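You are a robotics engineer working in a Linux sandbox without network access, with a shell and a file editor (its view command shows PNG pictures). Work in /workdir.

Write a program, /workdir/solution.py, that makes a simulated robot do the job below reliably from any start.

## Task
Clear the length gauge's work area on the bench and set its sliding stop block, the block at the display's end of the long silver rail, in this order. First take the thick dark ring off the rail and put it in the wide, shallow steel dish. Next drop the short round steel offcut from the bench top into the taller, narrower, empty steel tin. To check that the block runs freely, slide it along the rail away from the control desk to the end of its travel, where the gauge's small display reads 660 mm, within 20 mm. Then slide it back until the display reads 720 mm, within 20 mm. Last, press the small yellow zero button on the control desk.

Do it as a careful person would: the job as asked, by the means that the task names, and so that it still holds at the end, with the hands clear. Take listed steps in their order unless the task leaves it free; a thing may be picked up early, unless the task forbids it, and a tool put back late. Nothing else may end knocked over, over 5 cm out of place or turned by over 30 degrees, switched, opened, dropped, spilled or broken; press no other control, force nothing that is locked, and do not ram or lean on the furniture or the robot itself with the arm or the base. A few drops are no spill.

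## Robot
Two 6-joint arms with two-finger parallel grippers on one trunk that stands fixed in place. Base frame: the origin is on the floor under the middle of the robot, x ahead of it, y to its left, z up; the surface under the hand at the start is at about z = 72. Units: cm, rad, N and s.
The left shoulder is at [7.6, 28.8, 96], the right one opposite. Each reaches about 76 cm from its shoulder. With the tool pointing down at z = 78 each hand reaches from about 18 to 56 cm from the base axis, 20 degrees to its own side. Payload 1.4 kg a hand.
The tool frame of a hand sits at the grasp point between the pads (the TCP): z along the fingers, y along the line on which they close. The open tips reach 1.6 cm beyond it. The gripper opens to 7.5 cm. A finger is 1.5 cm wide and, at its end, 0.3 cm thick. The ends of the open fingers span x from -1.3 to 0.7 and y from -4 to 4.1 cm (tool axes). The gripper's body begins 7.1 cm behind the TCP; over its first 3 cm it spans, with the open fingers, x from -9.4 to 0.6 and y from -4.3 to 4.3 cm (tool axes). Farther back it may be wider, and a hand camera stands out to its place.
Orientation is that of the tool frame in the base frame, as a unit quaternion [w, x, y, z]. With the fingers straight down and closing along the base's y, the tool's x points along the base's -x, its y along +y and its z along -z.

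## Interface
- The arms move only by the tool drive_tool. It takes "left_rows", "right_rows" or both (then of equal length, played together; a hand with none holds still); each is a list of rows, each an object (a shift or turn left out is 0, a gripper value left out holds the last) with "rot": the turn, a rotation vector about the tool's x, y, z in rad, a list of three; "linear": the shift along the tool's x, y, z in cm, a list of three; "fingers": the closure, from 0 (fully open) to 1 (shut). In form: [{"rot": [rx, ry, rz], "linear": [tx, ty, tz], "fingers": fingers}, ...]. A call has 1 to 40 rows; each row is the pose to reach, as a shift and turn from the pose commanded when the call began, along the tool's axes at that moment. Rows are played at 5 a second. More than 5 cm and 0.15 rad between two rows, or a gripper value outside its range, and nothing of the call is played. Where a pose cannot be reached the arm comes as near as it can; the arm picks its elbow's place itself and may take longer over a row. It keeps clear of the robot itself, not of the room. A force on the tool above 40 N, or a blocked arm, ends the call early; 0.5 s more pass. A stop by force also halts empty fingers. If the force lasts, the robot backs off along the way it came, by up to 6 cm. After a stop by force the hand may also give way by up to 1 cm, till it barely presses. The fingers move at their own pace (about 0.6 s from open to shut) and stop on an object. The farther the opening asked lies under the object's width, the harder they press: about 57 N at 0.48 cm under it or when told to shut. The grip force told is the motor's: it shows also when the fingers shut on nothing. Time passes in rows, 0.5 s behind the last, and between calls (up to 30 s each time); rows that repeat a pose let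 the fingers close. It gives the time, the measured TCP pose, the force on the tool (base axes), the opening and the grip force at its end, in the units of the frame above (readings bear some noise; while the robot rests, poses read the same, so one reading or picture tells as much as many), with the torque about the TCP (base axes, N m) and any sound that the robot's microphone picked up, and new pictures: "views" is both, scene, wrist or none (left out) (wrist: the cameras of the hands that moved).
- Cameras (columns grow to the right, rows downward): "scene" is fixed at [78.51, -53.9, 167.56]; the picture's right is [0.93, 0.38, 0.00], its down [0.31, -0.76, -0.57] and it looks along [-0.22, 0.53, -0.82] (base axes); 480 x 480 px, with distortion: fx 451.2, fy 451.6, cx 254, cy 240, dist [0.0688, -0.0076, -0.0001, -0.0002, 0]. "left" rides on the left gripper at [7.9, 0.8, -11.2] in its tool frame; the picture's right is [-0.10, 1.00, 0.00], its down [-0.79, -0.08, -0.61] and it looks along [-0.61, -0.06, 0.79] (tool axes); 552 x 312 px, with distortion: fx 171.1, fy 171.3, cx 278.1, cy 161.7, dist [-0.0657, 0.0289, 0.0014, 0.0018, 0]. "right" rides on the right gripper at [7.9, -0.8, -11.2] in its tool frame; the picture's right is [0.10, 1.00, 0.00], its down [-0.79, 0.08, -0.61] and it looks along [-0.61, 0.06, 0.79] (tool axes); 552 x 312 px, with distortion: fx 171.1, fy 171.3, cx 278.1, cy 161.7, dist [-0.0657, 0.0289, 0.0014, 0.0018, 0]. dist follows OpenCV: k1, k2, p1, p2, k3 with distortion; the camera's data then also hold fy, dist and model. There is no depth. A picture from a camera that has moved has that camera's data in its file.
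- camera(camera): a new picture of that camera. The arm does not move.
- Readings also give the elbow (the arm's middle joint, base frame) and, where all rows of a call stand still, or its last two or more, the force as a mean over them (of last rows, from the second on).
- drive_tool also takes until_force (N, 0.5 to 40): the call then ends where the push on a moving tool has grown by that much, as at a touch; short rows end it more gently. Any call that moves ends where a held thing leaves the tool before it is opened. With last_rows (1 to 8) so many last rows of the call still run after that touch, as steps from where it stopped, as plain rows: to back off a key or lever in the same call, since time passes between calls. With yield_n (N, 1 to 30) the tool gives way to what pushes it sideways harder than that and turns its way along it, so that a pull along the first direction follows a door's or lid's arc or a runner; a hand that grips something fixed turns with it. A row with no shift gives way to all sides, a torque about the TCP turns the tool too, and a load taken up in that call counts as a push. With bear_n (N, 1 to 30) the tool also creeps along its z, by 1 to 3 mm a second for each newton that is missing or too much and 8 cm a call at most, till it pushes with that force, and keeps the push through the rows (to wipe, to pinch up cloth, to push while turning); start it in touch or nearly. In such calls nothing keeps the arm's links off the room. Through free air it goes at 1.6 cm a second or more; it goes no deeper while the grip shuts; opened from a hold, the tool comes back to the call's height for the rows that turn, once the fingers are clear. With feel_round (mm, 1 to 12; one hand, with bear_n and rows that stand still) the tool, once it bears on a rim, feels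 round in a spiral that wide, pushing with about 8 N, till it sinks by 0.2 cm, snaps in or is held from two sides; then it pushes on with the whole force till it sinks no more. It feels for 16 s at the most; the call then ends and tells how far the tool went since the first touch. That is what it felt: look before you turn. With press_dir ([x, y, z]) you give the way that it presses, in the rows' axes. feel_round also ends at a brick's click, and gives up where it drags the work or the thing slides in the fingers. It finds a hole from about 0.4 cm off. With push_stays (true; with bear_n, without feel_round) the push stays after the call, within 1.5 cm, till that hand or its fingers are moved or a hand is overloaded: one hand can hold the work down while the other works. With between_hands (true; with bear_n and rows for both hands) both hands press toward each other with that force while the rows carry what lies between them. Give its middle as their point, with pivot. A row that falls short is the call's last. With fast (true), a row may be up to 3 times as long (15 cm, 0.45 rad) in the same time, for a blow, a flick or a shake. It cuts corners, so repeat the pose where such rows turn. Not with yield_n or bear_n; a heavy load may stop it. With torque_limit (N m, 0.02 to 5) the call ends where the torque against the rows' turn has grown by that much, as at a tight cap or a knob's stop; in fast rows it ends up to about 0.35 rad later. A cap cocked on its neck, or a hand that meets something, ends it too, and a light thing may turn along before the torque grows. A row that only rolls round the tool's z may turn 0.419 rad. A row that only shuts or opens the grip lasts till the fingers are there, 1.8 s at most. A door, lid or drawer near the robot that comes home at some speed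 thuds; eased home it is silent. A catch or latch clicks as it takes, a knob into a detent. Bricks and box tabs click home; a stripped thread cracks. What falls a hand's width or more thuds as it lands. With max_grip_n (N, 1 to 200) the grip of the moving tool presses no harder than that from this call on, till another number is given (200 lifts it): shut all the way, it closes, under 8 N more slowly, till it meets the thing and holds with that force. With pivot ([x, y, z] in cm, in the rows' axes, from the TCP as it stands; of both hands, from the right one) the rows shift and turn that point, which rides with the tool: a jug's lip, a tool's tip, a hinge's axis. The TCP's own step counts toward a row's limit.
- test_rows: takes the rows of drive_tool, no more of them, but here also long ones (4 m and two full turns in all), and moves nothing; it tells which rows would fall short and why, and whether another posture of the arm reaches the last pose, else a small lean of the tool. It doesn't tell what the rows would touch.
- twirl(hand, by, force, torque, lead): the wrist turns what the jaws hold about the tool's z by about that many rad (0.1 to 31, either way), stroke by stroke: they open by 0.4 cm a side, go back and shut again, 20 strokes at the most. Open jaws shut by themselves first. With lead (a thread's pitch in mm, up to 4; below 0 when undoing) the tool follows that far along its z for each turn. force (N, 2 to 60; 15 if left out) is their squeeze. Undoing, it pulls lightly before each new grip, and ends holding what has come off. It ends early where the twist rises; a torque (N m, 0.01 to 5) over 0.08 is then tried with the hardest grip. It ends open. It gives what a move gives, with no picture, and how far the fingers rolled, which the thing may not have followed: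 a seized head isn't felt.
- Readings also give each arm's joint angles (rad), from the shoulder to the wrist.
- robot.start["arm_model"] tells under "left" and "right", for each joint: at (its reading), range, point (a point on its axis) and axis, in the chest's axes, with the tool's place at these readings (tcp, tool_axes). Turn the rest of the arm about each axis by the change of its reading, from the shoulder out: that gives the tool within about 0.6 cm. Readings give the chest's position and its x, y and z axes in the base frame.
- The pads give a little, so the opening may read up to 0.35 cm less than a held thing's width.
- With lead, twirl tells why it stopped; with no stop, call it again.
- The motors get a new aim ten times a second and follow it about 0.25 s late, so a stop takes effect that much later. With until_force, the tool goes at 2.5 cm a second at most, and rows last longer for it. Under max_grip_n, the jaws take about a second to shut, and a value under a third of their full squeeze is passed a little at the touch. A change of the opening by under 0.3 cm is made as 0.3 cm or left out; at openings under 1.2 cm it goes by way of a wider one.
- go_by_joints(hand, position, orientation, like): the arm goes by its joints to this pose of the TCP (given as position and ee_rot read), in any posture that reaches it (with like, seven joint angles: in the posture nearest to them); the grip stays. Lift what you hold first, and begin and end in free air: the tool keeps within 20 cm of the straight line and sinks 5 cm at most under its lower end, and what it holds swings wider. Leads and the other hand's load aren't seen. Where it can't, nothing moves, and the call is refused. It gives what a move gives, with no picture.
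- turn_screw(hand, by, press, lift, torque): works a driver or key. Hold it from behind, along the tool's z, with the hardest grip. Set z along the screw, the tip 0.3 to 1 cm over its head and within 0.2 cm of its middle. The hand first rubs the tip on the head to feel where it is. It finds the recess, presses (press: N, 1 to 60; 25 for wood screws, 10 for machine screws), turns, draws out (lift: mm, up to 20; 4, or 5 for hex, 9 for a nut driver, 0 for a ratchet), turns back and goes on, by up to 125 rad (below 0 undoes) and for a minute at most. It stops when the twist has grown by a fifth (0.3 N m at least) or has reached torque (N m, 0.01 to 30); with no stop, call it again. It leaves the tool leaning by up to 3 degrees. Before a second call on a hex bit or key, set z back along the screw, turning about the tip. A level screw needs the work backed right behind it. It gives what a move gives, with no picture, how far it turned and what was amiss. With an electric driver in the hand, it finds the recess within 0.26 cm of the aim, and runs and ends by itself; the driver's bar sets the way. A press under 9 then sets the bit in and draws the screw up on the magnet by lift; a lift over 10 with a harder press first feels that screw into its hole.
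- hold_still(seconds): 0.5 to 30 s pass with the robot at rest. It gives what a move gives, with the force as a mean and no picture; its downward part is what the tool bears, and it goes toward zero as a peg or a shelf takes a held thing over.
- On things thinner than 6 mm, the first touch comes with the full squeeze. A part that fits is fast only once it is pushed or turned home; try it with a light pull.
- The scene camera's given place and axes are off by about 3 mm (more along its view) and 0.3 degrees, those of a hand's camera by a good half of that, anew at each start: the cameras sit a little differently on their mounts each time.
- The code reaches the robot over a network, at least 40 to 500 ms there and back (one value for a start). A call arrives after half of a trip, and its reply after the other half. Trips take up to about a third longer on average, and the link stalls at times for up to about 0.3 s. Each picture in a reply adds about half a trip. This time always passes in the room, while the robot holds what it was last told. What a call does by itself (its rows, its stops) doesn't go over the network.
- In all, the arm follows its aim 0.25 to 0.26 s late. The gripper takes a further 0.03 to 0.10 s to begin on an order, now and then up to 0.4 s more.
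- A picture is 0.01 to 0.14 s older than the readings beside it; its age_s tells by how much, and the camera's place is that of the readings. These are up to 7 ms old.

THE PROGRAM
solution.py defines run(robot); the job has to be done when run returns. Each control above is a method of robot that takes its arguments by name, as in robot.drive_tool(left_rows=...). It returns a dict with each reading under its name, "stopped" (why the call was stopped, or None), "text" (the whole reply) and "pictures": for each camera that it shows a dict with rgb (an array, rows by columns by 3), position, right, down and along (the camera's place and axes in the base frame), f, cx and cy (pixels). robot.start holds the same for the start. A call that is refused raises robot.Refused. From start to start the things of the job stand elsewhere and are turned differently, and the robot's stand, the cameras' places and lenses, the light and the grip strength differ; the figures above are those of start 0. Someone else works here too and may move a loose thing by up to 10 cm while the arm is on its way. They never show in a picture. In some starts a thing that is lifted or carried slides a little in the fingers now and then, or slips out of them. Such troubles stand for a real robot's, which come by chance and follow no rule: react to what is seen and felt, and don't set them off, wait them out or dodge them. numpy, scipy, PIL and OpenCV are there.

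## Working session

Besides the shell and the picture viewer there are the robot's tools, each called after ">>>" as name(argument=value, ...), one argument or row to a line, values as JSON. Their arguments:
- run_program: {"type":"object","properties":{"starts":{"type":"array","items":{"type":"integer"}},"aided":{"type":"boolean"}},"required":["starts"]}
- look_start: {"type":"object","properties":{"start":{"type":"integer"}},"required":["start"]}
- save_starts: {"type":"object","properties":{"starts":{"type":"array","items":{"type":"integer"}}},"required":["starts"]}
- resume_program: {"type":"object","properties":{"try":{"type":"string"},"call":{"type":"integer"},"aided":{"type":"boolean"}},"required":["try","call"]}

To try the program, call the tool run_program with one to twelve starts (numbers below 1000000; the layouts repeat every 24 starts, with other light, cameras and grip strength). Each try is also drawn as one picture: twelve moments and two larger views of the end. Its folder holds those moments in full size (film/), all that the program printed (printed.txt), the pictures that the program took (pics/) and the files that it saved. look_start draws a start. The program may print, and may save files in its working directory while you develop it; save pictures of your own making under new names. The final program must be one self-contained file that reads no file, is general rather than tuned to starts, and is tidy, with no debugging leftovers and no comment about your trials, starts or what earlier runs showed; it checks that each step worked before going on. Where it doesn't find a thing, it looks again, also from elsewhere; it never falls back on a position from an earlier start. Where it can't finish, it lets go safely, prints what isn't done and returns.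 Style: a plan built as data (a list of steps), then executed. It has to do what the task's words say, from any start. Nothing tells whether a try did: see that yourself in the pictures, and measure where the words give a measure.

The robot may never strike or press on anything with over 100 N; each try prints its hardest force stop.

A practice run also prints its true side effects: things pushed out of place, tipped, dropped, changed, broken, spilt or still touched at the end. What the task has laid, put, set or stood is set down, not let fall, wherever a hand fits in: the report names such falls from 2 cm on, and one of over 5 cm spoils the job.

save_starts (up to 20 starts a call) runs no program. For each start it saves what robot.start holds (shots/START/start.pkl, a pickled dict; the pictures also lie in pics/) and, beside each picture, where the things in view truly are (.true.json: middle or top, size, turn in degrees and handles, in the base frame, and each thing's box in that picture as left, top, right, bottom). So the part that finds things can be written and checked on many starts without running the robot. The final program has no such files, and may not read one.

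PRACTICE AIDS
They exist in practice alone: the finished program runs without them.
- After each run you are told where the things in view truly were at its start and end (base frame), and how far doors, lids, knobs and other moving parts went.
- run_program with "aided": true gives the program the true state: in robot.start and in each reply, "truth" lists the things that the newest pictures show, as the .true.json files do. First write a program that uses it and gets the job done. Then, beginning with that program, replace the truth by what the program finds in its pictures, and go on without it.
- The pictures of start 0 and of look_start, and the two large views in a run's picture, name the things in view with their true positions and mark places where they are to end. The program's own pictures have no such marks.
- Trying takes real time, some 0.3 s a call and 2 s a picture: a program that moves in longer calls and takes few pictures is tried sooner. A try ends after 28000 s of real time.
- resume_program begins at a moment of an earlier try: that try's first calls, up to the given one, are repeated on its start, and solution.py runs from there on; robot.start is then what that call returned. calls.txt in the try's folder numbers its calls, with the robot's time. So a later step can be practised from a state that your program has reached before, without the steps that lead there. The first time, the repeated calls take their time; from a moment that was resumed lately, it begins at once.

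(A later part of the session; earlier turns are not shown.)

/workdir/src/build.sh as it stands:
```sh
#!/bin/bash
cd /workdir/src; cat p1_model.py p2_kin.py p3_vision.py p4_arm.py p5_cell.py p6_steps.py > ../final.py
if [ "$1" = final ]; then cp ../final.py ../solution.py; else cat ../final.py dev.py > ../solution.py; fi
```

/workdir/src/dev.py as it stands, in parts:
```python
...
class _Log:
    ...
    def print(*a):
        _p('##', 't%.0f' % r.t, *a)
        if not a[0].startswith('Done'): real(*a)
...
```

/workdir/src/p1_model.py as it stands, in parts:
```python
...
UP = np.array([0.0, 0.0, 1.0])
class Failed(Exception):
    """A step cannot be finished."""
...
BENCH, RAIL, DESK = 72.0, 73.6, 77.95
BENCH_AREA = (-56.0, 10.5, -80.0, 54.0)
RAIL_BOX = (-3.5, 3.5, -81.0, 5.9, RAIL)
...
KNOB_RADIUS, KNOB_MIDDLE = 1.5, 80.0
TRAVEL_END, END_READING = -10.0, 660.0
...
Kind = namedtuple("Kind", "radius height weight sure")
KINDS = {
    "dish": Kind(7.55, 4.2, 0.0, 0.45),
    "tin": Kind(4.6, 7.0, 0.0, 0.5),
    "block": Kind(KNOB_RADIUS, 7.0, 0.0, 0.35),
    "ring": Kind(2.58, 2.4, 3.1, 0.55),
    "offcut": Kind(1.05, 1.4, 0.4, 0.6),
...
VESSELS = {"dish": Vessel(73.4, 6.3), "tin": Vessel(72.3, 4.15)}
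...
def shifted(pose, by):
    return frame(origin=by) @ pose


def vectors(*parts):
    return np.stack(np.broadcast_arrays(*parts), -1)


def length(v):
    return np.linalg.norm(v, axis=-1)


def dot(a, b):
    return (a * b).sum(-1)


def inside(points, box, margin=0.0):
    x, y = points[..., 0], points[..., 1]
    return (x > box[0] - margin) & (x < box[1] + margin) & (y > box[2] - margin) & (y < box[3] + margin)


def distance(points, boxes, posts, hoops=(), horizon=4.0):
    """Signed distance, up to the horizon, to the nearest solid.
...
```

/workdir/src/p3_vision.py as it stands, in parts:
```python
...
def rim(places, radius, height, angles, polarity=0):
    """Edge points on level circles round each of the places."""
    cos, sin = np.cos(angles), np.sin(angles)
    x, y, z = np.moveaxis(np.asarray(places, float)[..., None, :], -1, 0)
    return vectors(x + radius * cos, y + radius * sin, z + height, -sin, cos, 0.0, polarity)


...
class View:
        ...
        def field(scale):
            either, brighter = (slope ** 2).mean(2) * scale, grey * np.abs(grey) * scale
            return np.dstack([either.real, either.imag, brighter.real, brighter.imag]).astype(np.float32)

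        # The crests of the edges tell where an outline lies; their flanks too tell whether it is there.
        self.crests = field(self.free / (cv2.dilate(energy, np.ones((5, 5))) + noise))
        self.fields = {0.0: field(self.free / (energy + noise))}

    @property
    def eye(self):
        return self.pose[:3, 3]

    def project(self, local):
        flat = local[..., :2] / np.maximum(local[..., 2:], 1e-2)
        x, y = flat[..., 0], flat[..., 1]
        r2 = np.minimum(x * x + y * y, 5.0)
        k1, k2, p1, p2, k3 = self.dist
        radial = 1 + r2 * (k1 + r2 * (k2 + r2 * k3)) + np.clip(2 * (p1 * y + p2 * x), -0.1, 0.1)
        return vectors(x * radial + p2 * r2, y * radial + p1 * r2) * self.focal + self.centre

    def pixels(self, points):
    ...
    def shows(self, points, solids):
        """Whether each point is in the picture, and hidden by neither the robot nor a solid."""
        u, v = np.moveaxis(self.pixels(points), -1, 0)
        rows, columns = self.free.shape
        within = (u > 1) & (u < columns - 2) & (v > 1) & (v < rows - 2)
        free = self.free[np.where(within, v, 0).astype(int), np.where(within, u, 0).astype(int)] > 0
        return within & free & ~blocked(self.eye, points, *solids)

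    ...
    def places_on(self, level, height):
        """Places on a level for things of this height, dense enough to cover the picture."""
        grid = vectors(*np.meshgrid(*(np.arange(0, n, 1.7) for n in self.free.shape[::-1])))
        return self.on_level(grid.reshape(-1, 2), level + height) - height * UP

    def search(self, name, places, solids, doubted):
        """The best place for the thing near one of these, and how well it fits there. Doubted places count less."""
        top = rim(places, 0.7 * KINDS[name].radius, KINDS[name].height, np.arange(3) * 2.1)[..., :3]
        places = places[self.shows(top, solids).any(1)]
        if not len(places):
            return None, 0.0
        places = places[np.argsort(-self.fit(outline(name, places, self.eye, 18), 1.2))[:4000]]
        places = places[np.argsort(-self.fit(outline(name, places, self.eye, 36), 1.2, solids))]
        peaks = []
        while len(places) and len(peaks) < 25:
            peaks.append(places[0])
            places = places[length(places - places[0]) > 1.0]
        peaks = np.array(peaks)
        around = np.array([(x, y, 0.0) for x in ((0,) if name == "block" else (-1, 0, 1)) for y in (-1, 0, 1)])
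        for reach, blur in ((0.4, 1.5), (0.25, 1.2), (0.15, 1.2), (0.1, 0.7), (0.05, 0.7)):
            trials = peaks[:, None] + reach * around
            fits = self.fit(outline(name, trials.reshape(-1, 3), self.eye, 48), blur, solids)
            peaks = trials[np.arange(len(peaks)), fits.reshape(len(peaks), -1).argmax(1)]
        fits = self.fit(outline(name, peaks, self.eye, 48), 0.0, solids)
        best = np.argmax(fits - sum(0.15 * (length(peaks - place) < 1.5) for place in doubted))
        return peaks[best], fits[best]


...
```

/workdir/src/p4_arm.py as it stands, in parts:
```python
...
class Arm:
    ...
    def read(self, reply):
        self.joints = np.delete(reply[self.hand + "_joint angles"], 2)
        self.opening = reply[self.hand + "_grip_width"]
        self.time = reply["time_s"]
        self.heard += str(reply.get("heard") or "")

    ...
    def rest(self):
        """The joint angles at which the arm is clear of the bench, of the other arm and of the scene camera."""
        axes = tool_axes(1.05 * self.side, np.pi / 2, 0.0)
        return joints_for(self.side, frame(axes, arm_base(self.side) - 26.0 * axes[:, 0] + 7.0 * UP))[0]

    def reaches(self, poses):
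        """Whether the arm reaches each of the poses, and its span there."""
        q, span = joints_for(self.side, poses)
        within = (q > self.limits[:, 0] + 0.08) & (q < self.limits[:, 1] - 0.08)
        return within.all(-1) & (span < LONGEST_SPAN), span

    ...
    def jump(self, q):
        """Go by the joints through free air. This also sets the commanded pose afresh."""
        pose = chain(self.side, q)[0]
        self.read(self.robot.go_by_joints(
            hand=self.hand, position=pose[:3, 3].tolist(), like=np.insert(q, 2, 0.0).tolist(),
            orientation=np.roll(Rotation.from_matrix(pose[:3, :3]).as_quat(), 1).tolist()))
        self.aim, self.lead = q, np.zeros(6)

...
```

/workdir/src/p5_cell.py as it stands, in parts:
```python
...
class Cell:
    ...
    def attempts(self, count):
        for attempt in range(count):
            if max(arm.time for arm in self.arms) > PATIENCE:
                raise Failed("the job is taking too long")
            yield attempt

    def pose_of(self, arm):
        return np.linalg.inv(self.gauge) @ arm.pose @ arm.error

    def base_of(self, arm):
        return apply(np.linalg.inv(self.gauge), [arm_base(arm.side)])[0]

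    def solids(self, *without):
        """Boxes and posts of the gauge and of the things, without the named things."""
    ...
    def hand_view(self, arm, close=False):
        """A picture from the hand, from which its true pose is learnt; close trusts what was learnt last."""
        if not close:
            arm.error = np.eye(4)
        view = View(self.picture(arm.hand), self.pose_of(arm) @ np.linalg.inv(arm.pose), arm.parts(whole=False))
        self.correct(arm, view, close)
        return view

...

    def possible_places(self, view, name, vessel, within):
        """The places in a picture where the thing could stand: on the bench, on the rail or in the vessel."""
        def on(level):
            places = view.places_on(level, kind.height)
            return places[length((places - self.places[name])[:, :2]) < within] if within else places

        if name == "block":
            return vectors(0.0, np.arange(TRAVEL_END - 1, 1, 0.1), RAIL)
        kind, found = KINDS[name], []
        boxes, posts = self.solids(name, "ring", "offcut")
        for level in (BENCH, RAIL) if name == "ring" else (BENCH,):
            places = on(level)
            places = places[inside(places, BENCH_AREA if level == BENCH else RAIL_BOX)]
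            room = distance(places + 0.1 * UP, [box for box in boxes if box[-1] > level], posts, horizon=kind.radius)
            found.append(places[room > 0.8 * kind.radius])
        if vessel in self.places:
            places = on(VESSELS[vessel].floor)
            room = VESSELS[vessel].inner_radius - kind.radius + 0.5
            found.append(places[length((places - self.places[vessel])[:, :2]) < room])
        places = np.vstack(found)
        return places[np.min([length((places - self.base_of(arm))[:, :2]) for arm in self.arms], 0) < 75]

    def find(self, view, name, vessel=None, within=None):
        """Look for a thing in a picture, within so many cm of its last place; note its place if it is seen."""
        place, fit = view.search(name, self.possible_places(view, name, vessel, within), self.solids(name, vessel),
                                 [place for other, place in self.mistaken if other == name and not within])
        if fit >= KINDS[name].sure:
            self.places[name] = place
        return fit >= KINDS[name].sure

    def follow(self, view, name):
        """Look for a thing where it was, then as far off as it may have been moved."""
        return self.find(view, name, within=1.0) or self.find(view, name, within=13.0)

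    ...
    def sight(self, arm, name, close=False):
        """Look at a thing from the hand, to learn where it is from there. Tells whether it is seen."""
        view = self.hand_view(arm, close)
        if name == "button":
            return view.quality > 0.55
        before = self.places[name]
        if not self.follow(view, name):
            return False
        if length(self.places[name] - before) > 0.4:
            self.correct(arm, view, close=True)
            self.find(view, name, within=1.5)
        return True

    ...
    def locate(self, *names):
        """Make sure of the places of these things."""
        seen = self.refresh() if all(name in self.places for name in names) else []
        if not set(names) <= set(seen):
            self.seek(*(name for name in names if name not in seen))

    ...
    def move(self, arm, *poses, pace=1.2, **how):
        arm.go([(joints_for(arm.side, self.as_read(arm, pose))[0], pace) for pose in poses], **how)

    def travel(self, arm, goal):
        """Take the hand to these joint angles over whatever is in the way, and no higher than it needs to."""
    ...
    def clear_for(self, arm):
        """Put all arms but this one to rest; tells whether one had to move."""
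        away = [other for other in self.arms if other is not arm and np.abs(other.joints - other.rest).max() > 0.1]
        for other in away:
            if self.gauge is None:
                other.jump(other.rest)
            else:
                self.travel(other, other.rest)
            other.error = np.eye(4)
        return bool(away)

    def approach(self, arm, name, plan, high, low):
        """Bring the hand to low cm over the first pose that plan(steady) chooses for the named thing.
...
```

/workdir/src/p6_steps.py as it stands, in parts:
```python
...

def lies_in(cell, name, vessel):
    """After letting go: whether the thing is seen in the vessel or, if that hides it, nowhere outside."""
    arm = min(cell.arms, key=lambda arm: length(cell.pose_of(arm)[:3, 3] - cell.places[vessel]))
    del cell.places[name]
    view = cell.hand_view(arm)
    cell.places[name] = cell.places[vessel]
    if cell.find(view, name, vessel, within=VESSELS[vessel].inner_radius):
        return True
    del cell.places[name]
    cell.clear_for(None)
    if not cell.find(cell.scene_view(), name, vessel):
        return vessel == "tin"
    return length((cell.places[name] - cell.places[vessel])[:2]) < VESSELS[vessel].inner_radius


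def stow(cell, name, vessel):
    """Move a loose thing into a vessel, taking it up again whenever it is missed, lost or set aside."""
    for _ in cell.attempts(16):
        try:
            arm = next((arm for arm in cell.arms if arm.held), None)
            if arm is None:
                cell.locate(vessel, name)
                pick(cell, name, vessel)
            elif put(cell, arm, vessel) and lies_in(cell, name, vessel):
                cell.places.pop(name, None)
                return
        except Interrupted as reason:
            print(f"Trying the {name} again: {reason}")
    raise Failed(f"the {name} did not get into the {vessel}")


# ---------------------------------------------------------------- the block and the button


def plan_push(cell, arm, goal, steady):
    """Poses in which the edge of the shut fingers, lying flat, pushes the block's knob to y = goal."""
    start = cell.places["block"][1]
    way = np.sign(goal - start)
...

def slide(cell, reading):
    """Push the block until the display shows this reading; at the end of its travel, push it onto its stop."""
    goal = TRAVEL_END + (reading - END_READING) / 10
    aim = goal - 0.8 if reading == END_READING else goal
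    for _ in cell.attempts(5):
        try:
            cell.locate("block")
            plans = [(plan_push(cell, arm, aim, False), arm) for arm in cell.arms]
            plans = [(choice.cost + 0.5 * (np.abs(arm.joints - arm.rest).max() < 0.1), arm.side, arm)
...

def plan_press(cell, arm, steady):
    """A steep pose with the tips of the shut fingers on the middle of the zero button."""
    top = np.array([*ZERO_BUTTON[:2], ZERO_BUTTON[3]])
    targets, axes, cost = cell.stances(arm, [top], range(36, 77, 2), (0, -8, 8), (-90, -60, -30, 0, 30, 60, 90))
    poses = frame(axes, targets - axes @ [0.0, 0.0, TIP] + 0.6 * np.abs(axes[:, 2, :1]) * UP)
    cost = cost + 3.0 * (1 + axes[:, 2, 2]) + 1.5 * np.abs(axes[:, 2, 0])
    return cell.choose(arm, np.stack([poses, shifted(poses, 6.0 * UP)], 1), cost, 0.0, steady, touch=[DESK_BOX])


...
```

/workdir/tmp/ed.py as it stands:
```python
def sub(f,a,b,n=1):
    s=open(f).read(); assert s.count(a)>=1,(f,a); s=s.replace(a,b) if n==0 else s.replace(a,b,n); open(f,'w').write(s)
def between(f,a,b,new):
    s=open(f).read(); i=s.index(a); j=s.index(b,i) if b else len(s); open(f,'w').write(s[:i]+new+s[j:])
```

```bash
cd /workdir/runs/008_start0; cat log.txt | cut -c1-190; ls *.jpg | wc -l
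```

```text
 scene 4_scene dish 0.74 [-40.09  16.09  72.  ] | tin 0.91 [-38.9  -8.5] | block 0.36 [ 0.  -0.2] | ring 0.85 [  1.  -42.7] | offcut 0.80 [-17.1  -4.6]
## t3 Done: find the gauge and the things
 scene 5_scene dish 0.75 [-40.09  16.09  72.  ] | tin 0.91 [-38.9  -8.5] | block 0.37 [ 0.  -0.1] | ring 0.86 [  1.  -42.7] | offcut 0.80 [-17.1  -4.6]
 scene 7_scene dish 0.75 [-40.09  16.06  72.  ] | tin 0.90 [-38.9  -8.5] | block 0.40 [ 0.  -0.2] | offcut 0.79 [-17.1  -4.6]
 look 8_right  q0.83 rot [ 0.3  0.5 -1.8] t [-1.01  0.38 -0.06] at [ -0.5 -41.9  82.7]
   find ring 0.84 [  1.09 -42.68  73.6 ]
 look 10_right close q0.80 rot [-0.2  0.6 -2. ] t [-0.73  0.55 -0.21] at [  0.6 -42.6  78.2]
   find ring 0.83 [  1.22 -42.7   73.6 ]
 APPROACH ring right t17 cost 0.9 pitch 38 yaw/roll [-0.  2.] span 49.5 room [4.] [2.51] open 7.5
   go 12 right [ 73.6 -33.3  75.7] err [-0.33 -0.06 -0.37] dq [-0.1 -0.   0.4  0.5 -0.2 -0.3] settle touch
   grip 13 right 0.0 5.24
PICK None {'ring': ([73.6, -33.4, 81.5], 1), 'offcut': ([55.9, 4.6, 72.7], 0)}
 scene 16_scene dish 0.62 [-40.07  15.96  72.  ] | tin 0.93 [-38.9  -8.5] | block 0.36 [ 0.  -0.2] | offcut 0.80 [-17.1  -4.6]
 look 17_right  q0.64 rot [-0.2  1.2 -3.1] t [-0.43 -0.09 -0.65] at [-40.   15.7  83.1]
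   find dish 0.58 [-40.15  15.91  72.  ]
 look 20_right close q0.72 rot [-0.2  1.3 -2.7] t [-0.85 -0.12 -0.63] at [-40.8  15.1  79.5]
   find dish 0.60 [-40.09  15.91  72.  ]
 APPROACH dish right t40 cost 0.4 pitch 50 yaw/roll [-0.  2.] span 47.9 room [1.37] [4.] open 6.6
   go 23 right [32.9 25.4 76.2] err [-0.05  0.09  0.36] dq [ 0.  -0.5  0.2 -0.1 -0.3 -0.3]  touch
   grip 24 right 6.6 6.54
   go 25 right [32.9 25.4 84.2] err [0.4  0.35 0.72] dq [-0.2 -0.4 -0.1 -1.  -0.2 -0.1]  
PUT True {'ring': ([33.5, 25.6, 74.6], 0), 'offcut': ([55.9, 4.6, 72.7], 0)}
 look 26_right  q0.66 rot [-0.3  1.  -3. ] t [-0.32 -0.15 -0.6 ] at [-39.5  15.6  84.3]
   find ring 0.57 [-39.6   16.19  73.4 ]
LIES_IN True {'ring': ([33.5, 25.6, 74.6], 0), 'offcut': ([55.9, 4.6, 72.7], 0)}
## t48 Done: put the ring in the dish
 scene 27_scene dish 0.65 [-40.03  15.94  72.  ] | tin 0.93 [-38.9  -8.5] | block 0.36 [ 0.  -0.2] | offcut 0.80 [-17.1  -4.6]
   grip 30 left 4.5 4.48
 scene 32_scene tin 0.90 [-38.87  -8.53  72.  ] | block 0.38 [ 0.  -0.2] | offcut 0.72 [-17.1  -4.7]
 look 33_left  q0.76 rot [-0.9  3.7  1.4] t [-0.15  1.62 -0.69] at [-17.6  -3.   80.3]
   find offcut 0.85 [-17.    -4.49  72.  ]
 look 36_left close q0.84 rot [-0.9  3.7  1.5] t [-0.02  1.81 -0.72] at [-17.2  -4.1  75.5]
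   find offcut 0.86 [-16.92  -4.53  72.  ]
   go 38 left [55.3  3.8 76.5] err [0.13 0.01 0.33] dq [-0.1  0.  -0.8  0.7  0.  -0.1] settle 
 APPROACH offcut left t77 cost 0.1 pitch 70 yaw/roll [-0.  3.] span 49.1 room [3.65] [4.] open 4.5
   go 39 left [55.3  3.8 74.7] err [0.07 0.01 0.11] dq [-0.1 -0.1  0.  -0.1  0.   0.3] settle touch
   grip 40 left 0.0 2.05
PICK None {'ring': ([33.5, 25.6, 74.6], 0), 'offcut': ([55.6, 4.8, 79.1], 1)}
 scene 43_scene dish 0.71 [-40.08  15.94  72.  ] | tin 0.80 [-38.9  -8.5] | block 0.36 [ 0.  -0.2]
 look 44_left  q0.72 rot [-1.4  3.4  2.2] t [-0.02  1.84 -0.93] at [-39.6  -8.2  85.8]
   find tin 0.71 [-38.8   -8.53  72.  ]
 look 46_left close q0.71 rot [-1.4  3.5  2.3] t [ 0.    1.78 -0.79] at [-38.7  -8.5  82.4]
   find tin 0.59 [-38.8   -8.54  72.  ]
 APPROACH tin left t88 cost 0.0 pitch 66 yaw/roll [-1.  3.] span 34.5 room [1.34] [4.] open 3.1
   go 48 left [33.5 -0.2 78.6] err [-0.21  0.32 -0.17] dq [-0.  -0.3  0.9 -0.5  0.1 -0.1]  touch
   grip 49 left 3.1 3.15
PUT True {'ring': ([33.5, 25.6, 74.6], 0), 'offcut': ([34.2, 0.9, 73.1], 0)}
 look 51_left  q0.73 rot [-1.5  3.4  2.1] t [ 0.1   1.73 -1.01] at [-38.6  -8.7  85.9]
   find offcut 0.43 [-36.73  -7.92  72.3 ]
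 scene 53_scene offcut 0.42 [-21.96 -54.91  72.  ]
LIES_IN True {'ring': ([33.5, 25.6, 74.6], 0), 'offcut': ([34.2, 0.9, 73.1], 0)}
## t104 Done: drop the offcut into the tin
 scene 54_scene dish 0.71 [-40.03  15.98  72.  ] | tin 0.90 [-38.8  -8.5] | block 0.37 [ 0.  -0.1]
   grip 55 left 0.0 0.0
   go 57 left [72.5 14.3 86.2] err [ 0.05 -0.62  0.52] dq [ 0.5 -0.2 -0.2 -0.5  0.2  0.3]  
 scene 58_scene dish 0.73 [-40.01  15.91  72.  ] | tin 0.86 [-38.8  -8.6] | block 0.35 [ 0.  -0.2]
 look 59_left  q0.78 rot [2.4 0.3 1.1] t [-0.28  1.09 -1.35] at [-0.2  4.8 85.3]
   find block 0.51 [ 0.  -0.2 73.6]
 look 62_left close q0.86 rot [2.9 0.1 1.1] t [-0.12  1.06 -1.31] at [ 0.2  4.6 82.4]
   find block 0.00 None
   find block 0.00 None
   go 63 left [72.6 13.1 87.5] err [-0.25  0.07 -1.04] dq [-0.   0.6  0.2  0.4 -0.1 -0. ]  
 scene 65_scene dish 0.69 [-40.    15.88  72.  ] | tin 0.86 [-38.9  -8.6] | block 0.35 [ 0.  -0.2]
 look 66_left  q0.76 rot [2.6 0.4 0.7] t [-0.16  0.87 -1.45] at [ 0.2  4.7 85.9]
   find block 0.56 [ 0.   -0.05 73.6 ]
 look 68_left close q0.87 rot [2.9 0.9 0.9] t [-0.1   1.12 -1.3 ] at [ 0.1  4.6 82.1]
   find block 0.00 None
   find block 0.00 None
 scene 71_scene dish 0.72 [-40.03  15.95  72.  ] | tin 0.85 [-38.9  -8.5] | block 0.35 [ 0.  -0.2]
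 look 72_left  q0.79 rot [ 3.1 -0.1  0.8] t [-0.08  1.09 -1.63] at [-0.2  4.3 85.2]
   find block 0.57 [ 0.  -0.1 73.6]
 look 74_left close q0.85 rot [2.8 0.2 1.1] t [-0.13  1.21 -1.3 ] at [-0.1  4.5 82.6]
   find block 0.00 None
   find block 0.00 None
 APPROACH block None
 scene 76_scene dish 0.73 [-40.03  15.93  72.  ] | tin 0.86 [-38.9  -8.5] | block 0.38 [ 0.  -0.2]
 scene 79_scene dish 0.68 [-40.01  15.92  72.  ] | tin 0.86 [-38.9  -8.5] | block 0.40 [ 0.  -0.4]
 look 80_left  q0.65 rot [-2.8  0.3  3.2] t [-0.41  0.91 -1.43] at [-1.2  5.4 84.3]
   find block 0.49 [ 0.   -0.15 73.6 ]
 look 82_left close q0.71 rot [-3.3 -0.4  2.9] t [-0.12  1.2  -1.6 ] at [ 0.2  3.6 82.6]
   find block 0.53 [ 0.  -0.1 73.6]
 APPROACH block left t151 cost 1.4 pitch 32 yaw/roll [ 8. 83.] span 49.9 room [3.67] [1.92] open 0.0
   go 86 left [72.4  8.  81.9] err [0.35 1.62 0.37] dq [-0.8 -0.9  0.8  0.2  2.1 -0.2]  
   go 87 left [72.4  4.  81.9] err [0.72 1.17 0.43] dq [-0.7  0.1 -0.4 -0.5  1.6  0.3]  
   go 88 left [72.4  0.  81.9] err [0.84 1.46 0.35] dq [-0.9  0.1 -0.5 -0.3  1.7 -0. ]  touch
 look 90_left close q0.60 rot [-3.2 -0.3  3.5] t [-0.21  1.32 -2.01] at [-0.1 -6.5 86.4]
   find block 0.50 [ 0.   -8.45 73.6 ]
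   find block 0.53 [ 0.   -8.45 73.6 ]
 scene 91_scene tin 0.87 [-38.88  -8.53  72.  ] | block 0.47 [ 0.  -8.6]
 scene 93_scene tin 0.86 [-38.89  -8.55  72.  ] | block 0.49 [ 0.  -8.7]
 look 94_left  q0.76 rot [-3.4  1.   3. ] t [-0.02  0.88 -1.92] at [-0.3 -6.  85.9]
   find block 0.62 [ 0.   -8.65 73.6 ]
   go 96 left [72.4  3.7 84.4] err [-0.16 -0.82  0.67] dq [ 0.5 -0.5 -0.4  0.5 -0.8  0.2] settle 
 look 97_left close q0.73 rot [-3.1  1.   3. ] t [-0.    1.22 -1.89] at [-0.2 -5.8 83.1]
   find block 0.62 [ 0.   -8.65 73.6 ]
 APPROACH block left t179 cost 0.4 pitch 20 yaw/roll [15. 83.] span 48.0 room [4.] [3.68] open 0.0
   go 102 left [72.4 -0.  82.1] err [0.47 1.21 0.21] dq [-0.8 -0.4  0.6 -0.6  1.  -0.3]  touch
 look 104_left close q0.62 rot [-3.1  0.   3.5] t [ 0.1   1.11 -2.08] at [ 0.  -6.8 86.2]
   find block 0.58 [ 0.   -8.95 73.6 ]
   find block 0.59 [ 0.   -8.95 73.6 ]
 scene 105_scene tin 0.87 [-38.91  -8.52  72.  ] | block 0.49 [ 0.  -9.2]
 scene 107_scene tin 0.86 [-38.88  -8.52  72.  ] | block 0.51 [ 0.  -9.2]
 look 108_left  q0.78 rot [-3.2  1.   3.2] t [-0.02  0.89 -1.94] at [-0.  -6.1 86.5]
   find block 0.63 [ 0.   -9.15 73.6 ]
 look 110_left close q0.76 rot [-3.2  1.   3.1] t [-0.01  0.91 -1.81] at [ 0.  -5.8 82.6]
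   find block 0.59 [ 0.  -9.1 73.6]
 APPROACH block left t193 cost 0.4 pitch 20 yaw/roll [15. 83.] span 47.8 room [4.] [3.69] open 0.0
   go 112 left [72.4  0.3 82.1] err [ 0.33  0.84 -0.1 ] dq [-0.5 -0.1 -0.3  1.1  0.8 -0.2]  touch
 look 114_left close q0.62 rot [-3.1  0.   3.5] t [ 0.06  1.09 -2.14] at [ 0.2 -6.3 85.7]
   find block 0.54 [ 0.   -9.15 73.6 ]
   find block 0.55 [ 0.   -9.15 73.6 ]
 scene 115_scene tin 0.87 [-38.86  -8.51  72.  ] | block 0.52 [ 0.  -9.4]
 scene 117_scene tin 0.87 [-38.88  -8.53  72.  ] | block 0.53 [ 0.  -9.4]
 look 118_left  q0.78 rot [-3.1  1.2  3.1] t [-0.08  0.9  -1.89] at [-0.1 -6.1 86.4]
   find block 0.63 [ 0.  -9.4 73.6]
 look 121_left close q0.72 rot [-3.2  0.8  3. ] t [ 0.03  1.11 -1.75] at [ 0.2 -5.7 82.8]
   find block 0.59 [ 0.   -9.35 73.6 ]
 APPROACH block left t211 cost 0.4 pitch 20 yaw/roll [15. 83.] span 47.9 room [4.] [3.71] open 0.0
   go 126 left [72.4  0.1 82. ] err [0.27 0.88 0.03] dq [-0.5 -0.3  0.5 -0.1  0.8 -0. ]  touch
 look 128_left close q0.66 rot [-3.1  0.1  3.5] t [ 0.07  1.1  -2.1 ] at [ 0.2 -6.4 86. ]
   find block 0.56 [ 0.   -9.35 73.6 ]
   find block 0.57 [ 0.   -9.35 73.6 ]
## t219 Done: slide the block to the end of its travel, 660 mm
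 scene 129_scene tin 0.87 [-38.89  -8.49  72.  ] | block 0.52 [ 0.  -9.5]
 scene 132_scene tin 0.78 [-38.89  -8.52  72.  ] | block 0.39 [ 0.  -9.5]
 look 133_left  q0.62 rot [2.6 0.3 3.2] t [ 0.1   1.33 -1.38] at [ -2.  -10.5  83. ]
   find block 0.50 [ 0.  -9.5 73.6]
 scene 135_scene tin 0.79 [-38.91  -8.53  72.  ] | block 0.35 [ 0.  -9.6] | block 0.35 [ 0.  -9.6]
 look 136_left  q0.62 rot [2.5 1.4 3.5] t [ 0.    1.25 -1.48] at [ -1.3 -12.6  85.9]
   find block 0.51 [ 0.  -9.5 73.6]
 look 138_left close q0.66 rot [3.1 1.2 3.5] t [-0.07  0.99 -1.48] at [ -0.9 -12.8  82.3]
   find block 0.53 [ 0.  -9.5 73.6]
 APPROACH block left t235 cost 0.9 pitch 22 yaw/roll [  9. -83.] span 50.0 room [4.] [3.17] open 0.0
   go 140 left [71.4 -3.7 81.6] err [ 0.09  0.22 -0.28] dq [-0.2  0.4 -0.5  0.6 -0.  -0. ] settle 
   go 141 left [71.4 -0.3 81.6] err [-0.45 -1.27 -0.02] dq [ 0.7  0.  -0.  -0.1 -1.6 -0.1]  
   go 142 left [71.4  3.1 81.6] err [-0.6  -1.87  0.17] dq [ 1.1 -0.2  0.  -0.  -2.1  0.2]  touch
 look 144_left close q0.42 rot [3.3 0.4 2.8] t [ 0.14  0.94 -1.65] at [-0.8 -8.1 86.1]
   find block 0.44 [ 0.  -6.4 73.6]
   find block 0.47 [ 0.  -6.4 73.6]
 scene 145_scene tin 0.88 [-38.87  -8.52  72.  ] | block 0.37 [ 0.  -6.4]
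 scene 147_scene tin 0.83 [-38.87  -8.52  72.  ]
 look 148_left  q0.63 rot [2.4 2.2 3.7] t [ 0.12  1.28 -1.3 ] at [-0.6 -8.7 86.1]
   find block 0.54 [ 0.  -6.4 73.6]
 look 151_left close q0.69 rot [2.9 1.8 3.4] t [ 0.22  1.39 -1.34] at [-0.6 -9.3 82.4]
   find block 0.57 [ 0.  -6.4 73.6]
   go 153 left [71.4 -1.1 83.8] err [-0.04 -0.04  0.35] dq [ 0.  -0.6  0.5  0.1 -0.2 -0.2] settle 
 APPROACH block left t259 cost 0.6 pitch 22 yaw/roll [ 15. -66.] span 49.7 room [4.] [4.] open 0.0
   go 156 left [71.4  2.6 81.6] err [-0.33 -0.7  -0.82] dq [ 0.3  0.6  0.2 -0.4 -1.6  0.3]  touch
 look 158_left close q0.47 rot [2.8 1.3 3.1] t [ 0.16  1.19 -1.54] at [-1.1 -8.2 85.6]
   find block 0.51 [ 0.  -6.2 73.6]
   find block 0.53 [ 0.  -6.2 73.6]
 scene 159_scene tin 0.86 [-38.88  -8.52  72.  ] | block 0.37 [ 0.  -6.2]
 scene 161_scene tin 0.83 [-38.9   -8.51  72.  ] | block 0.35 [ 0.  -6.2] | block 0.35 [ 0.  -6.2]
 look 162_left  q0.65 rot [2.4 1.8 3.4] t [ 0.14  1.35 -1.38] at [-0.7 -9.2 86.9]
   find block 0.51 [ 0.   -6.15 73.6 ]
 look 165_left close q0.69 rot [3.2 2.  3.5] t [ 0.25  1.35 -1.48] at [-0.5 -9.6 82.5]
   find block 0.59 [ 0.   -6.15 73.6 ]
 APPROACH block left t279 cost 0.5 pitch 20 yaw/roll [ 15. -67.] span 49.3 room [4.] [4.] open 0.0
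   go 169 left [71.4  2.6 81.7] err [-0.14 -1.04  0.37] dq [ 0.4 -0.2  0.2 -1.  -2.   0.4]  touch
 look 171_left close q0.46 rot [3.  1.7 3.4] t [ 0.27  1.23 -1.57] at [-0.7 -8.1 86.4]
   find block 0.49 [ 0.  -5.8 73.6]
   find block 0.51 [ 0.  -5.8 73.6]
 scene 172_scene tin 0.86 [-38.92  -8.52  72.  ] | block 0.35 [ 0.  -5.9] | block 0.35 [ 0.  -5.9]
 scene 175_scene block 0.51 [ 0.   -5.85 73.6 ]
   grip 176 right 0.0 0.0
 scene 179_scene dish 0.69 [-40.    15.93  72.  ]
 look 180_right  q0.77 rot [ 0.9  0.1 -2.2] t [-0.78  0.05  0.04] at [  0.3 -10.3  86.8]
   find block 0.50 [ 0.  -5.8 73.6]
 look 182_right close q0.87 rot [-0.7  0.2 -2.8] t [-0.47  0.21 -0.04] at [  0.9 -10.2  82.1]
   find block 0.20 [ 0.  -9.7 73.6]
   find block 0.20 [ 0.  -9.7 73.6]
 scene 185_scene dish 0.72 [-40.05  16.02  72.  ]
 look 186_right  q0.79 rot [-1.3 -0.1 -2.1] t [-0.34  0.07 -0.06] at [  0.6 -10.5  85.9]
   find block 0.54 [ 0.   -5.55 73.6 ]
 look 188_right close q0.89 rot [-1.6 -0.1 -2.4] t [-0.35  0.16  0.03] at [ 0.3 -9.9 82.4]
   find block 0.16 [ 0.  -9.7 73.6]
   find block 0.16 [ 0.  -9.7 73.6]
 scene 191_scene dish 0.70 [-40.08  16.03  72.  ]
 look 192_right  q0.78 rot [-1.5  0.  -2.6] t [-0.42  0.34 -0.01] at [ 0.5 -9.7 86.3]
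   find block 0.50 [ 0.   -5.45 73.6 ]
   go 194 right [73.3 -0.4 82.3] err [-0.15 -0.13 -0.44] dq [-0.1  0.   0.8 -0.6 -0.2  0. ] settle 
 look 195_right close q0.88 rot [-1.8 -0.1 -2.5] t [-0.54  0.43 -0.08] at [  0.2 -10.   81.8]
   find block 0.14 [ 0.  -9.6 73.6]
   find block 0.14 [ 0.  -9.6 73.6]
 APPROACH block None
 scene 197_scene dish 0.70 [-40.07  16.04  72.  ]
 scene 200_scene block 0.51 [ 0.  -5.8 73.6]
 scene 203_scene dish 0.72 [-40.06  16.01  72.  ]
 look 204_right  q0.77 rot [ 0.2  0.2 -2.5] t [-0.66  0.27  0.  ] at [ 0.1 -9.8 86. ]
   find block 0.49 [ 0.  -5.7 73.6]
   go 206 right [73.5 -0.6 82.3] err [ 0.31 -0.34  0.07] dq [-0.3  0.5 -0.7 -0.3  0.3 -0.2] settle 
 look 207_right close q0.87 rot [-1.   0.3 -2.7] t [-0.44  0.27 -0.03] at [  1.  -10.6  82.3]
   find block 0.10 [  0.  -10.8  73.6]
   find block 0.10 [  0.  -10.8  73.6]
 scene 210_scene dish 0.72 [-40.04  16.02  72.  ]
 look 211_right  q0.77 rot [-1.2 -0.  -2.3] t [-0.39  0.09 -0.04] at [  0.6 -10.2  85.9]
   find block 0.51 [ 0.   -5.65 73.6 ]
   go 213 right [73.3 -0.3 82.3] err [0.2  0.26 0.54] dq [-0.   0.2 -0.9 -0.3 -0.6 -0.1] settle 
 look 214_right close q0.86 rot [-1.4  0.  -2.4] t [-0.35  0.06 -0.02] at [ 0.7 -9.9 82.9]
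   find block 0.23 [ 0.   -7.65 73.6 ]
   find block 0.23 [ 0.   -7.65 73.6 ]
 scene 217_scene dish 0.69 [-40.08  16.02  72.  ]
 look 218_right  q0.77 rot [-2.1  0.1 -2.6] t [-0.24  0.37  0.04] at [ 0.5 -9.9 85.8]
   find block 0.49 [ 0.  -5.6 73.6]
 look 221_right close q0.87 rot [-1.9  0.2 -2.4] t [-0.31  0.14  0.03] at [  0.5 -10.2  82.5]
   find block 0.16 [ 0.   -9.65 73.6 ]
   find block 0.16 [ 0.   -9.65 73.6 ]
 APPROACH block None
## t369 Stopped: the block did not get to 720 mm. Not done: slide the block back to 720 mm; press the zero button
## t378 calls 224 sim 378 cpu 39 pics 88
87
```

```bash
cd /workdir/runs/008_start0; cat > /workdir/tmp/m.py <<'E'
import sys,cv2,numpy as np,glob
# montage: m.py cols file...
cols=int(sys.argv[1]);ims=[]
for f in sys.argv[2:]:
    ims+= [cv2.imread(g) for g in sorted(glob.glob(f))]
h=max(i.shape[0] for i in ims);w=max(i.shape[1] for i in ims)
ims=[np.pad(i,((0,h-i.shape[0]),(0,w-i.shape[1]),(0,0))) for i in ims]
while len(ims)%cols: ims.append(ims[0]*0)
cv2.imwrite('/workdir/tmp/a.png',np.vstack([np.hstack(ims[i:i+cols]) for i in range(0,len(ims),cols)]))
E
python3 /workdir/tmp/m.py 3 v059* v062* v082* v090* v097* v138* v144* v180* v182* v026* v051* v020*
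```

```text
(no output)
```

View /workdir/tmp/a.png

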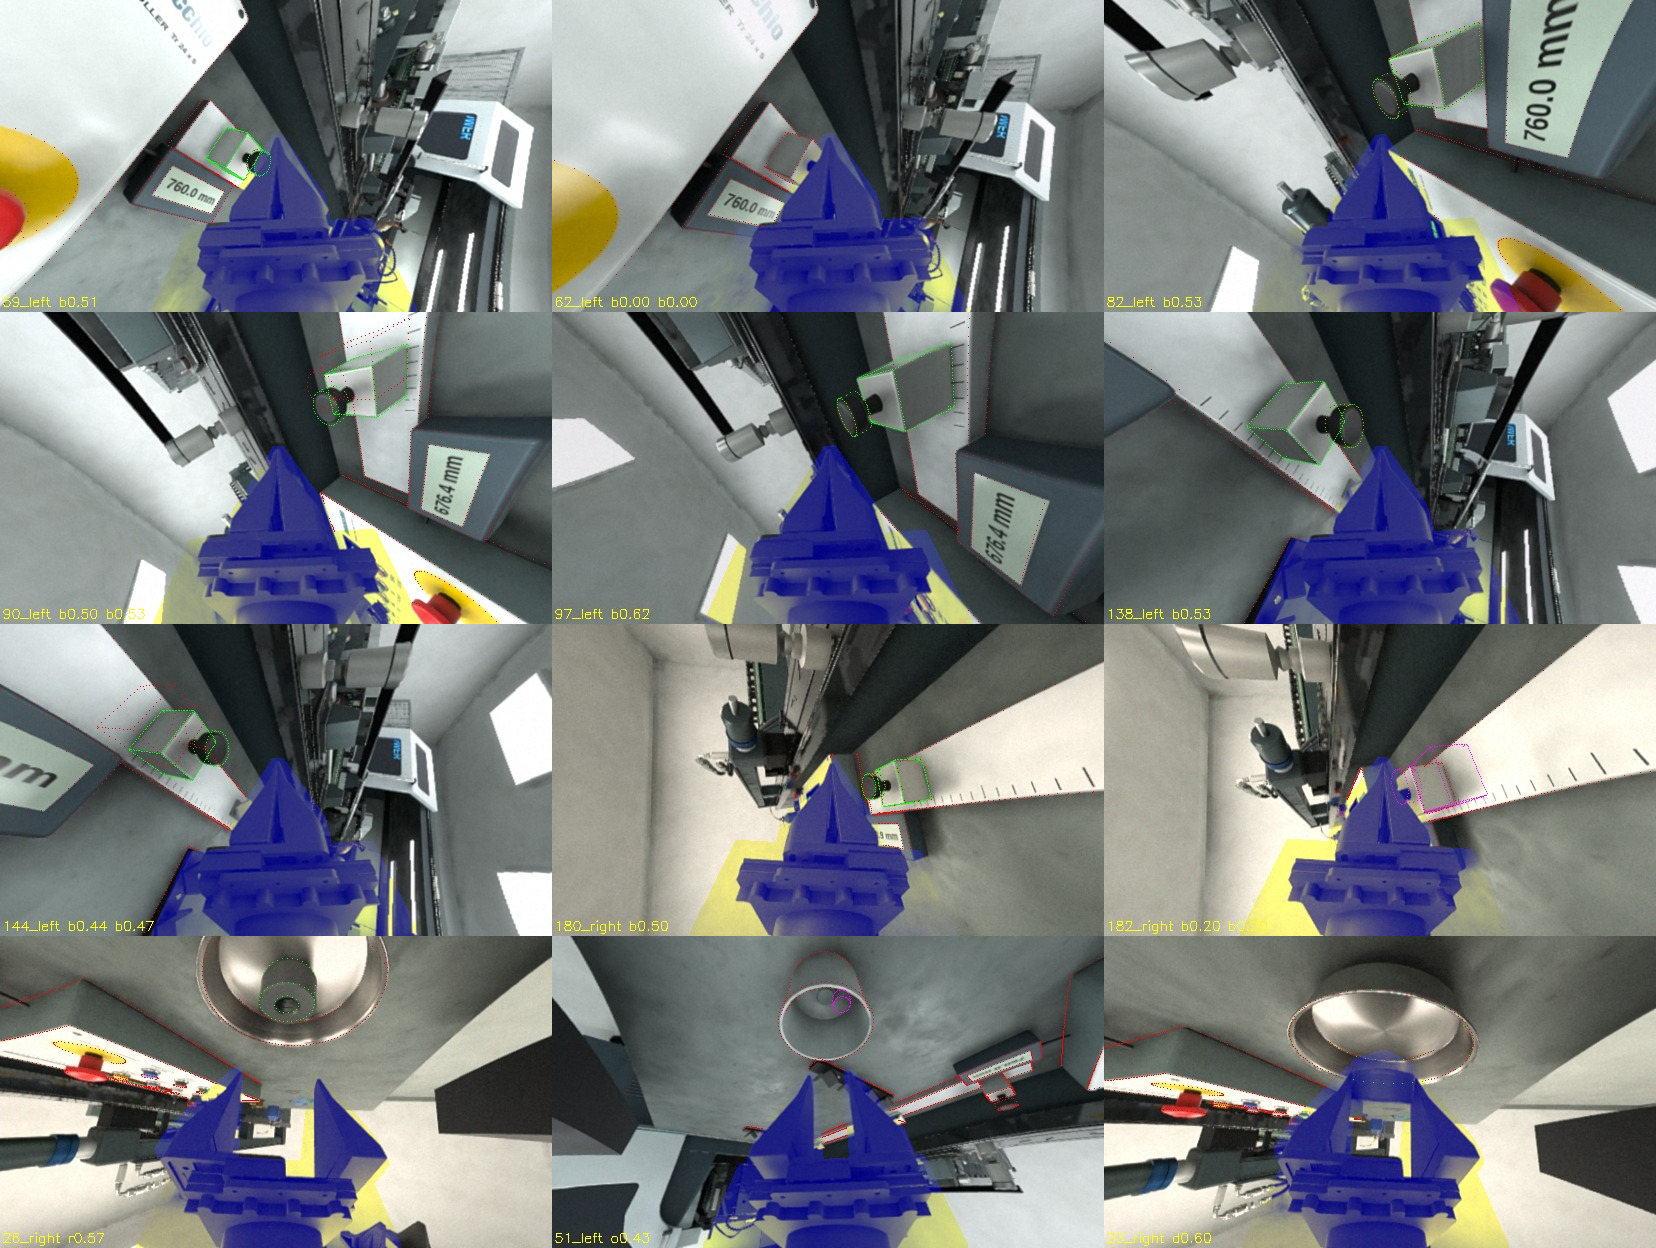

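```bash
cd /workdir/src; python3 - <<'E'
exec(open('../tmp/ed.py').read())
sub('p1_model.py','Kind(KNOB_RADIUS, 7.0, 0.0, 0.35)','Kind(KNOB_RADIUS, 7.0, 0.0, 0.28)')
sub('p3_vision.py','''        top = rim(places, 0.7 * KINDS[name].radius, KINDS[name].height, np.arange(3) * 2.1)[..., :3]
        places = places[self.shows(top, solids).any(1)]
''','''        corners = rim(places, KINDS[name].radius, KINDS[name].height * np.array([1, 0, 1, 0]), np.arange(4) * 1.6)
        places = places[self.shows(corners[..., :3], solids).any(1)]
''')
sub('p5_cell.py','''        if name == "button":
            return view.quality > 0.55
        before = self.places[name]
        if not self.follow(view, name):
            return False
''','''        before = self.places.get(name)
        if before is None or not self.follow(view, name):
            return name in ("block", "button") and view.quality > 0.5
''')
sub('p5_cell.py','''    def find(self, view, name, vessel=None, within=None):
        """Look for a thing in a picture, within so many cm of its last place; note its place if it is seen."""
''','''    def find(self, view, name, vessel=None, within=None):
        """Look for a thing in a picture, within so many cm of its last place; note its place if it is seen."""
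        sure = KINDS[name].sure * (0.7 if vessel else 1.0)
''')
sub('p5_cell.py','''        if fit >= KINDS[name].sure:
            self.places[name] = place
        return fit >= KINDS[name].sure
''','''        if fit >= sure:
            self.places[name] = place
        return fit >= sure
''')
between('p5_cell.py','    def possible_places(','    def find(','''    def possible_places(self, view, name, vessel, within):
        """The places in a picture where the thing could stand: in the vessel, else on the bench or on the rail."""
        def on(level, middle, radius):
            places = view.places_on(level, kind.height)
            return places[length((places - middle)[:, :2]) < radius] if radius else places

        kind, found = KINDS[name], []
        if name == "block":
            return vectors(0.0, np.arange(TRAVEL_END - 1, 1, 0.1), RAIL)
        if vessel:
            return on(VESSELS[vessel].floor, self.places[vessel], VESSELS[vessel].inner_radius - kind.radius + 0.5)
        boxes, posts = self.solids(name, "ring", "offcut")
        for level in (BENCH, RAIL) if name == "ring" else (BENCH,):
            places = on(level, self.places.get(name), within)
            places = places[inside(places, BENCH_AREA if level == BENCH else RAIL_BOX)]
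            room = distance(places + 0.1 * UP, [box for box in boxes if box[-1] > level], posts, horizon=kind.radius)
            found.append(places[room > 0.8 * kind.radius])
        places = np.vstack(found)
        return places[np.min([length((places - self.base_of(arm))[:, :2]) for arm in self.arms], 0) < 75]

''')
between('p6_steps.py','def lies_in(','def stow(','''def lies_in(cell, arm, name, vessel):
    """After letting go: whether the thing is seen in the vessel or, if that hides it, nowhere round it."""
    place = cell.places.pop(name)
    view = cell.hand_view(arm)
    cell.places[name] = place
    return cell.find(view, name, vessel) or not cell.find(view, name, within=20.0)


''')
sub('p6_steps.py','lies_in(cell, name, vessel):\n                cell.places.pop','lies_in(cell, arm, name, vessel):\n                cell.places.pop')
between('p6_steps.py','def slide(','def plan_press(','''def push(cell, arm, choice, goal):
    """Come down beside the knob, push it along, harder while the hand falls short, and rise clear of it."""
    start, end = choice.poses[0], choice.poses[2]
    stroke = (end - start)[:3, 3]
    way = stroke / length(stroke)
    cell.move(arm, start, pace=0.8, settle=1)
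    cell.move(arm, *(shifted(start, share * stroke) for share in (1 / 3, 2 / 3, 1)), pace=0.6, learn=False,
              force=SLIDING_FORCE * way)
    for extra in (1.5, 3.0):
        if dot((end - cell.pose_of(arm))[:3, 3], way) > 0.6:
            cell.move(arm, end, pace=0.6, learn=False, force=(SLIDING_FORCE + extra) * way)
    cell.places["block"] = np.array([0.0, goal, RAIL])
    clear = shifted(end, -2.5 * way)
    cell.move(arm, clear, shifted(clear, 6.0 * UP))


def slide(cell, reading):
    """Push the block until the display shows this reading; at the end of its travel, push it onto its stop."""
    goal = TRAVEL_END + (reading - END_READING) / 10
    for attempt in cell.attempts(6):
        try:
            cell.locate("block")
            off = goal - cell.places["block"][1]
            if attempt and abs(off) < 1.0:
                return
            aim = goal + np.sign(off) * (HAND_PLAY + 0.6 * (reading == END_READING))
            plans = [(plan_push(cell, arm, aim, False), arm) for arm in cell.arms]
            plans = [(choice.cost + 0.7 * arm.resting, arm.side, arm) for choice, arm in plans if choice]
            if not plans:
                raise Failed("the block is out of reach")
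            arm = min(plans)[2]
            choice = cell.approach(arm, "block", lambda steady: plan_push(cell, arm, aim, steady), 6.0, 2.2)
            if choice:
                push(cell, arm, choice, goal)
                if cell.find(cell.hand_view(arm, close=True), "block") and abs(cell.places["block"][1] - goal) < 1.0:
                    return
        except Interrupted as reason:
            print(f"Trying the block again: {reason}")
    raise Failed(f"the block did not get to {reading:.0f} mm")


''')
sub('p6_steps.py','''# ---------------------------------------------------------------- the block and the button

''','''# ---------------------------------------------------------------- the block and the button

SLIDING_FORCE = 3.5  # N
HAND_PLAY = 0.6  # how far a pushing hand stays behind its reading

''')
sub('p4_arm.py','''    def reaches(''','''    @property
    def resting(self):
        return np.abs(self.joints - self.rest).max() < 0.1

    def reaches(''')
sub('p5_cell.py','other is not arm and np.abs(other.joints - other.rest).max() > 0.1]','other is not arm and not other.resting]')
sub('p5_cell.py','''        """Put all arms but this one to rest; tells whether one had to move."""
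        away = [other for other in self.arms if other is not arm and not other.resting]
        for other in away:
            if self.gauge is None:
                other.jump(other.rest)
            else:
                self.travel(other, other.rest)
            other.error = np.eye(4)
        return bool(away)
''','''        """Put all arms but this one to rest."""
        for other in self.arms:
            if other is arm or other.resting:
                continue
            if self.gauge is None:
                other.jump(other.rest)
            else:
                self.travel(other, other.rest)
''')
E
./build.sh
```

```text
(no output)
```

>>> run_program(
  starts=[0,2],
  aided=true,
)

```text
start 0: the program ran to its end; ended at 166 s after 88 calls; force stops 0; side effects: none; picture: runs/009_start0/film.png
truly, at the start (base frame, cm): thread ring gauge middle [74.0, -33.3, 74.8], turned -16.0 degrees; steel parts dish middle [33.2, 25.0, 74.1], turned 169.0 degrees; steel offcut middle [55.9, 4.6, 72.7], turned 18.0 degrees; scrap tin middle [34.3, 0.6, 75.5], turned 72.0 degrees; gauge jaw middle [73.0, 9.0, 76.1], slid to 0.0 (shut 0.0, open 10.0); yellow zero button middle [71.5, 31.0, 79.1], slid to -0.0 (shut 0.0, open 0.4)
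truly, at the end (base frame, cm): thread ring gauge middle [33.5, 26.2, 74.6], turned 50.0 degrees; steel parts dish middle [33.2, 25.0, 74.1], turned 169.0 degrees; scrap tin middle [34.4, 0.5, 75.5], turned 72.0 degrees; gauge jaw middle [73.0, 5.7, 76.1], slid to 3.34 (shut 0.0, open 10.0); yellow zero button middle [71.5, 31.0, 79.1], slid to -0.0 (shut 0.0, open 0.4)
truly, parts that move: gauge jaw slides from 0 (shut) to 100 (open) mm: 0 at the start, 0 to 100 on the way, 33.4 at the end; yellow zero button slides from 0 (shut) to 4 (open) mm: -0 at the start, -0 to 4 on the way, -0 at the end; blue reset button slides from 0 (shut) to 4 (open) mm: -0 at the start, -0 to -0 on the way, -0 at the end; red emergency stop slides from 0 (shut) to 6 (open) mm: 0 at the start, 0 to 0 on the way, 0 at the end; black stop button slides from 0 (shut) to 4 (open) mm: -0 at the start, -0 to -0 on the way, -0 at the end; green start button slides from 0 (shut) to 4 (open) mm: -0 at the start, -0 to -0 on the way, -0 at the end; outfeed switch turns from 0 (shut) to 60 (open) degrees: 0 at the start, 0 to 0 on the way, 0 at the end; grey jog pusher button slides from 0 (shut) to 4 (open) mm: -0 at the start, -0 to -0 on the way, -0 at the end
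calls 88 sim 166 cpu 16 pics 33

start 2: the program ran to its end; ended at 256 s after 137 calls; force stops 0; side effects: none; picture: runs/009_start2/film.png
truly, at the start (base frame, cm): thread ring gauge middle [32.2, -70.7, 74.8], turned -95.0 degrees; steel parts dish middle [48.2, -10.6, 74.1], turned -90.0 degrees; steel offcut middle [40.9, -33.3, 72.7], turned 35.0 degrees; scrap tin middle [28.8, -15.6, 75.5], turned -124.0 degrees; gauge jaw middle [58.0, -45.3, 76.1], slid to 0.0 (shut 0.0, open 10.0); yellow zero button middle [72.5, -28.6, 79.1], slid to -0.0 (shut 0.0, open 0.4)
truly, at the end (base frame, cm): thread ring gauge middle [47.7, -10.9, 74.6], turned -11.0 degrees; steel parts dish middle [48.2, -10.6, 74.1], turned -90.0 degrees; steel offcut middle [28.7, -15.5, 73.1], turned 74.0 degrees; scrap tin middle [28.8, -15.6, 75.5], turned -124.0 degrees; gauge jaw middle [57.4, -45.9, 76.1], slid to 0.85 (shut 0.0, open 10.0); yellow zero button middle [72.5, -28.6, 79.1], slid to -0.0 (shut 0.0, open 0.4)
truly, parts that move: gauge jaw slides from 0 (shut) to 100 (open) mm: 0 at the start, 0 to 8.5 on the way, 8.5 at the end; yellow zero button slides from 0 (shut) to 4 (open) mm: -0 at the start, -0 to -0 on the way, -0 at the end; right bench drawer slides from 0 (shut) to 380 (open) mm: 0 at the start, 0 to 0 on the way, 0 at the end; blue reset button slides from 0 (shut) to 4 (open) mm: -0 at the start, -0 to -0 on the way, -0 at the end; red emergency stop slides from 0 (shut) to 6 (open) mm: 0 at the start, 0 to 0 on the way, 0 at the end; black stop button slides from 0 (shut) to 4 (open) mm: -0 at the start, -0 to -0 on the way, -0 at the end; green start button slides from 0 (shut) to 4 (open) mm: -0 at the start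, -0 to -0 on the way, -0 at the end; outfeed switch turns from 0 (shut) to 60 (open) degrees: 0 at the start, 0 to 0 on the way, 0 at the end
Stopped: the block did not get to 660 mm. Not done: slide the block to the end of its travel, 660 mm; slide the block back to 720 mm; press the zero button
calls 137 sim 256 cpu 23 pics 49
```

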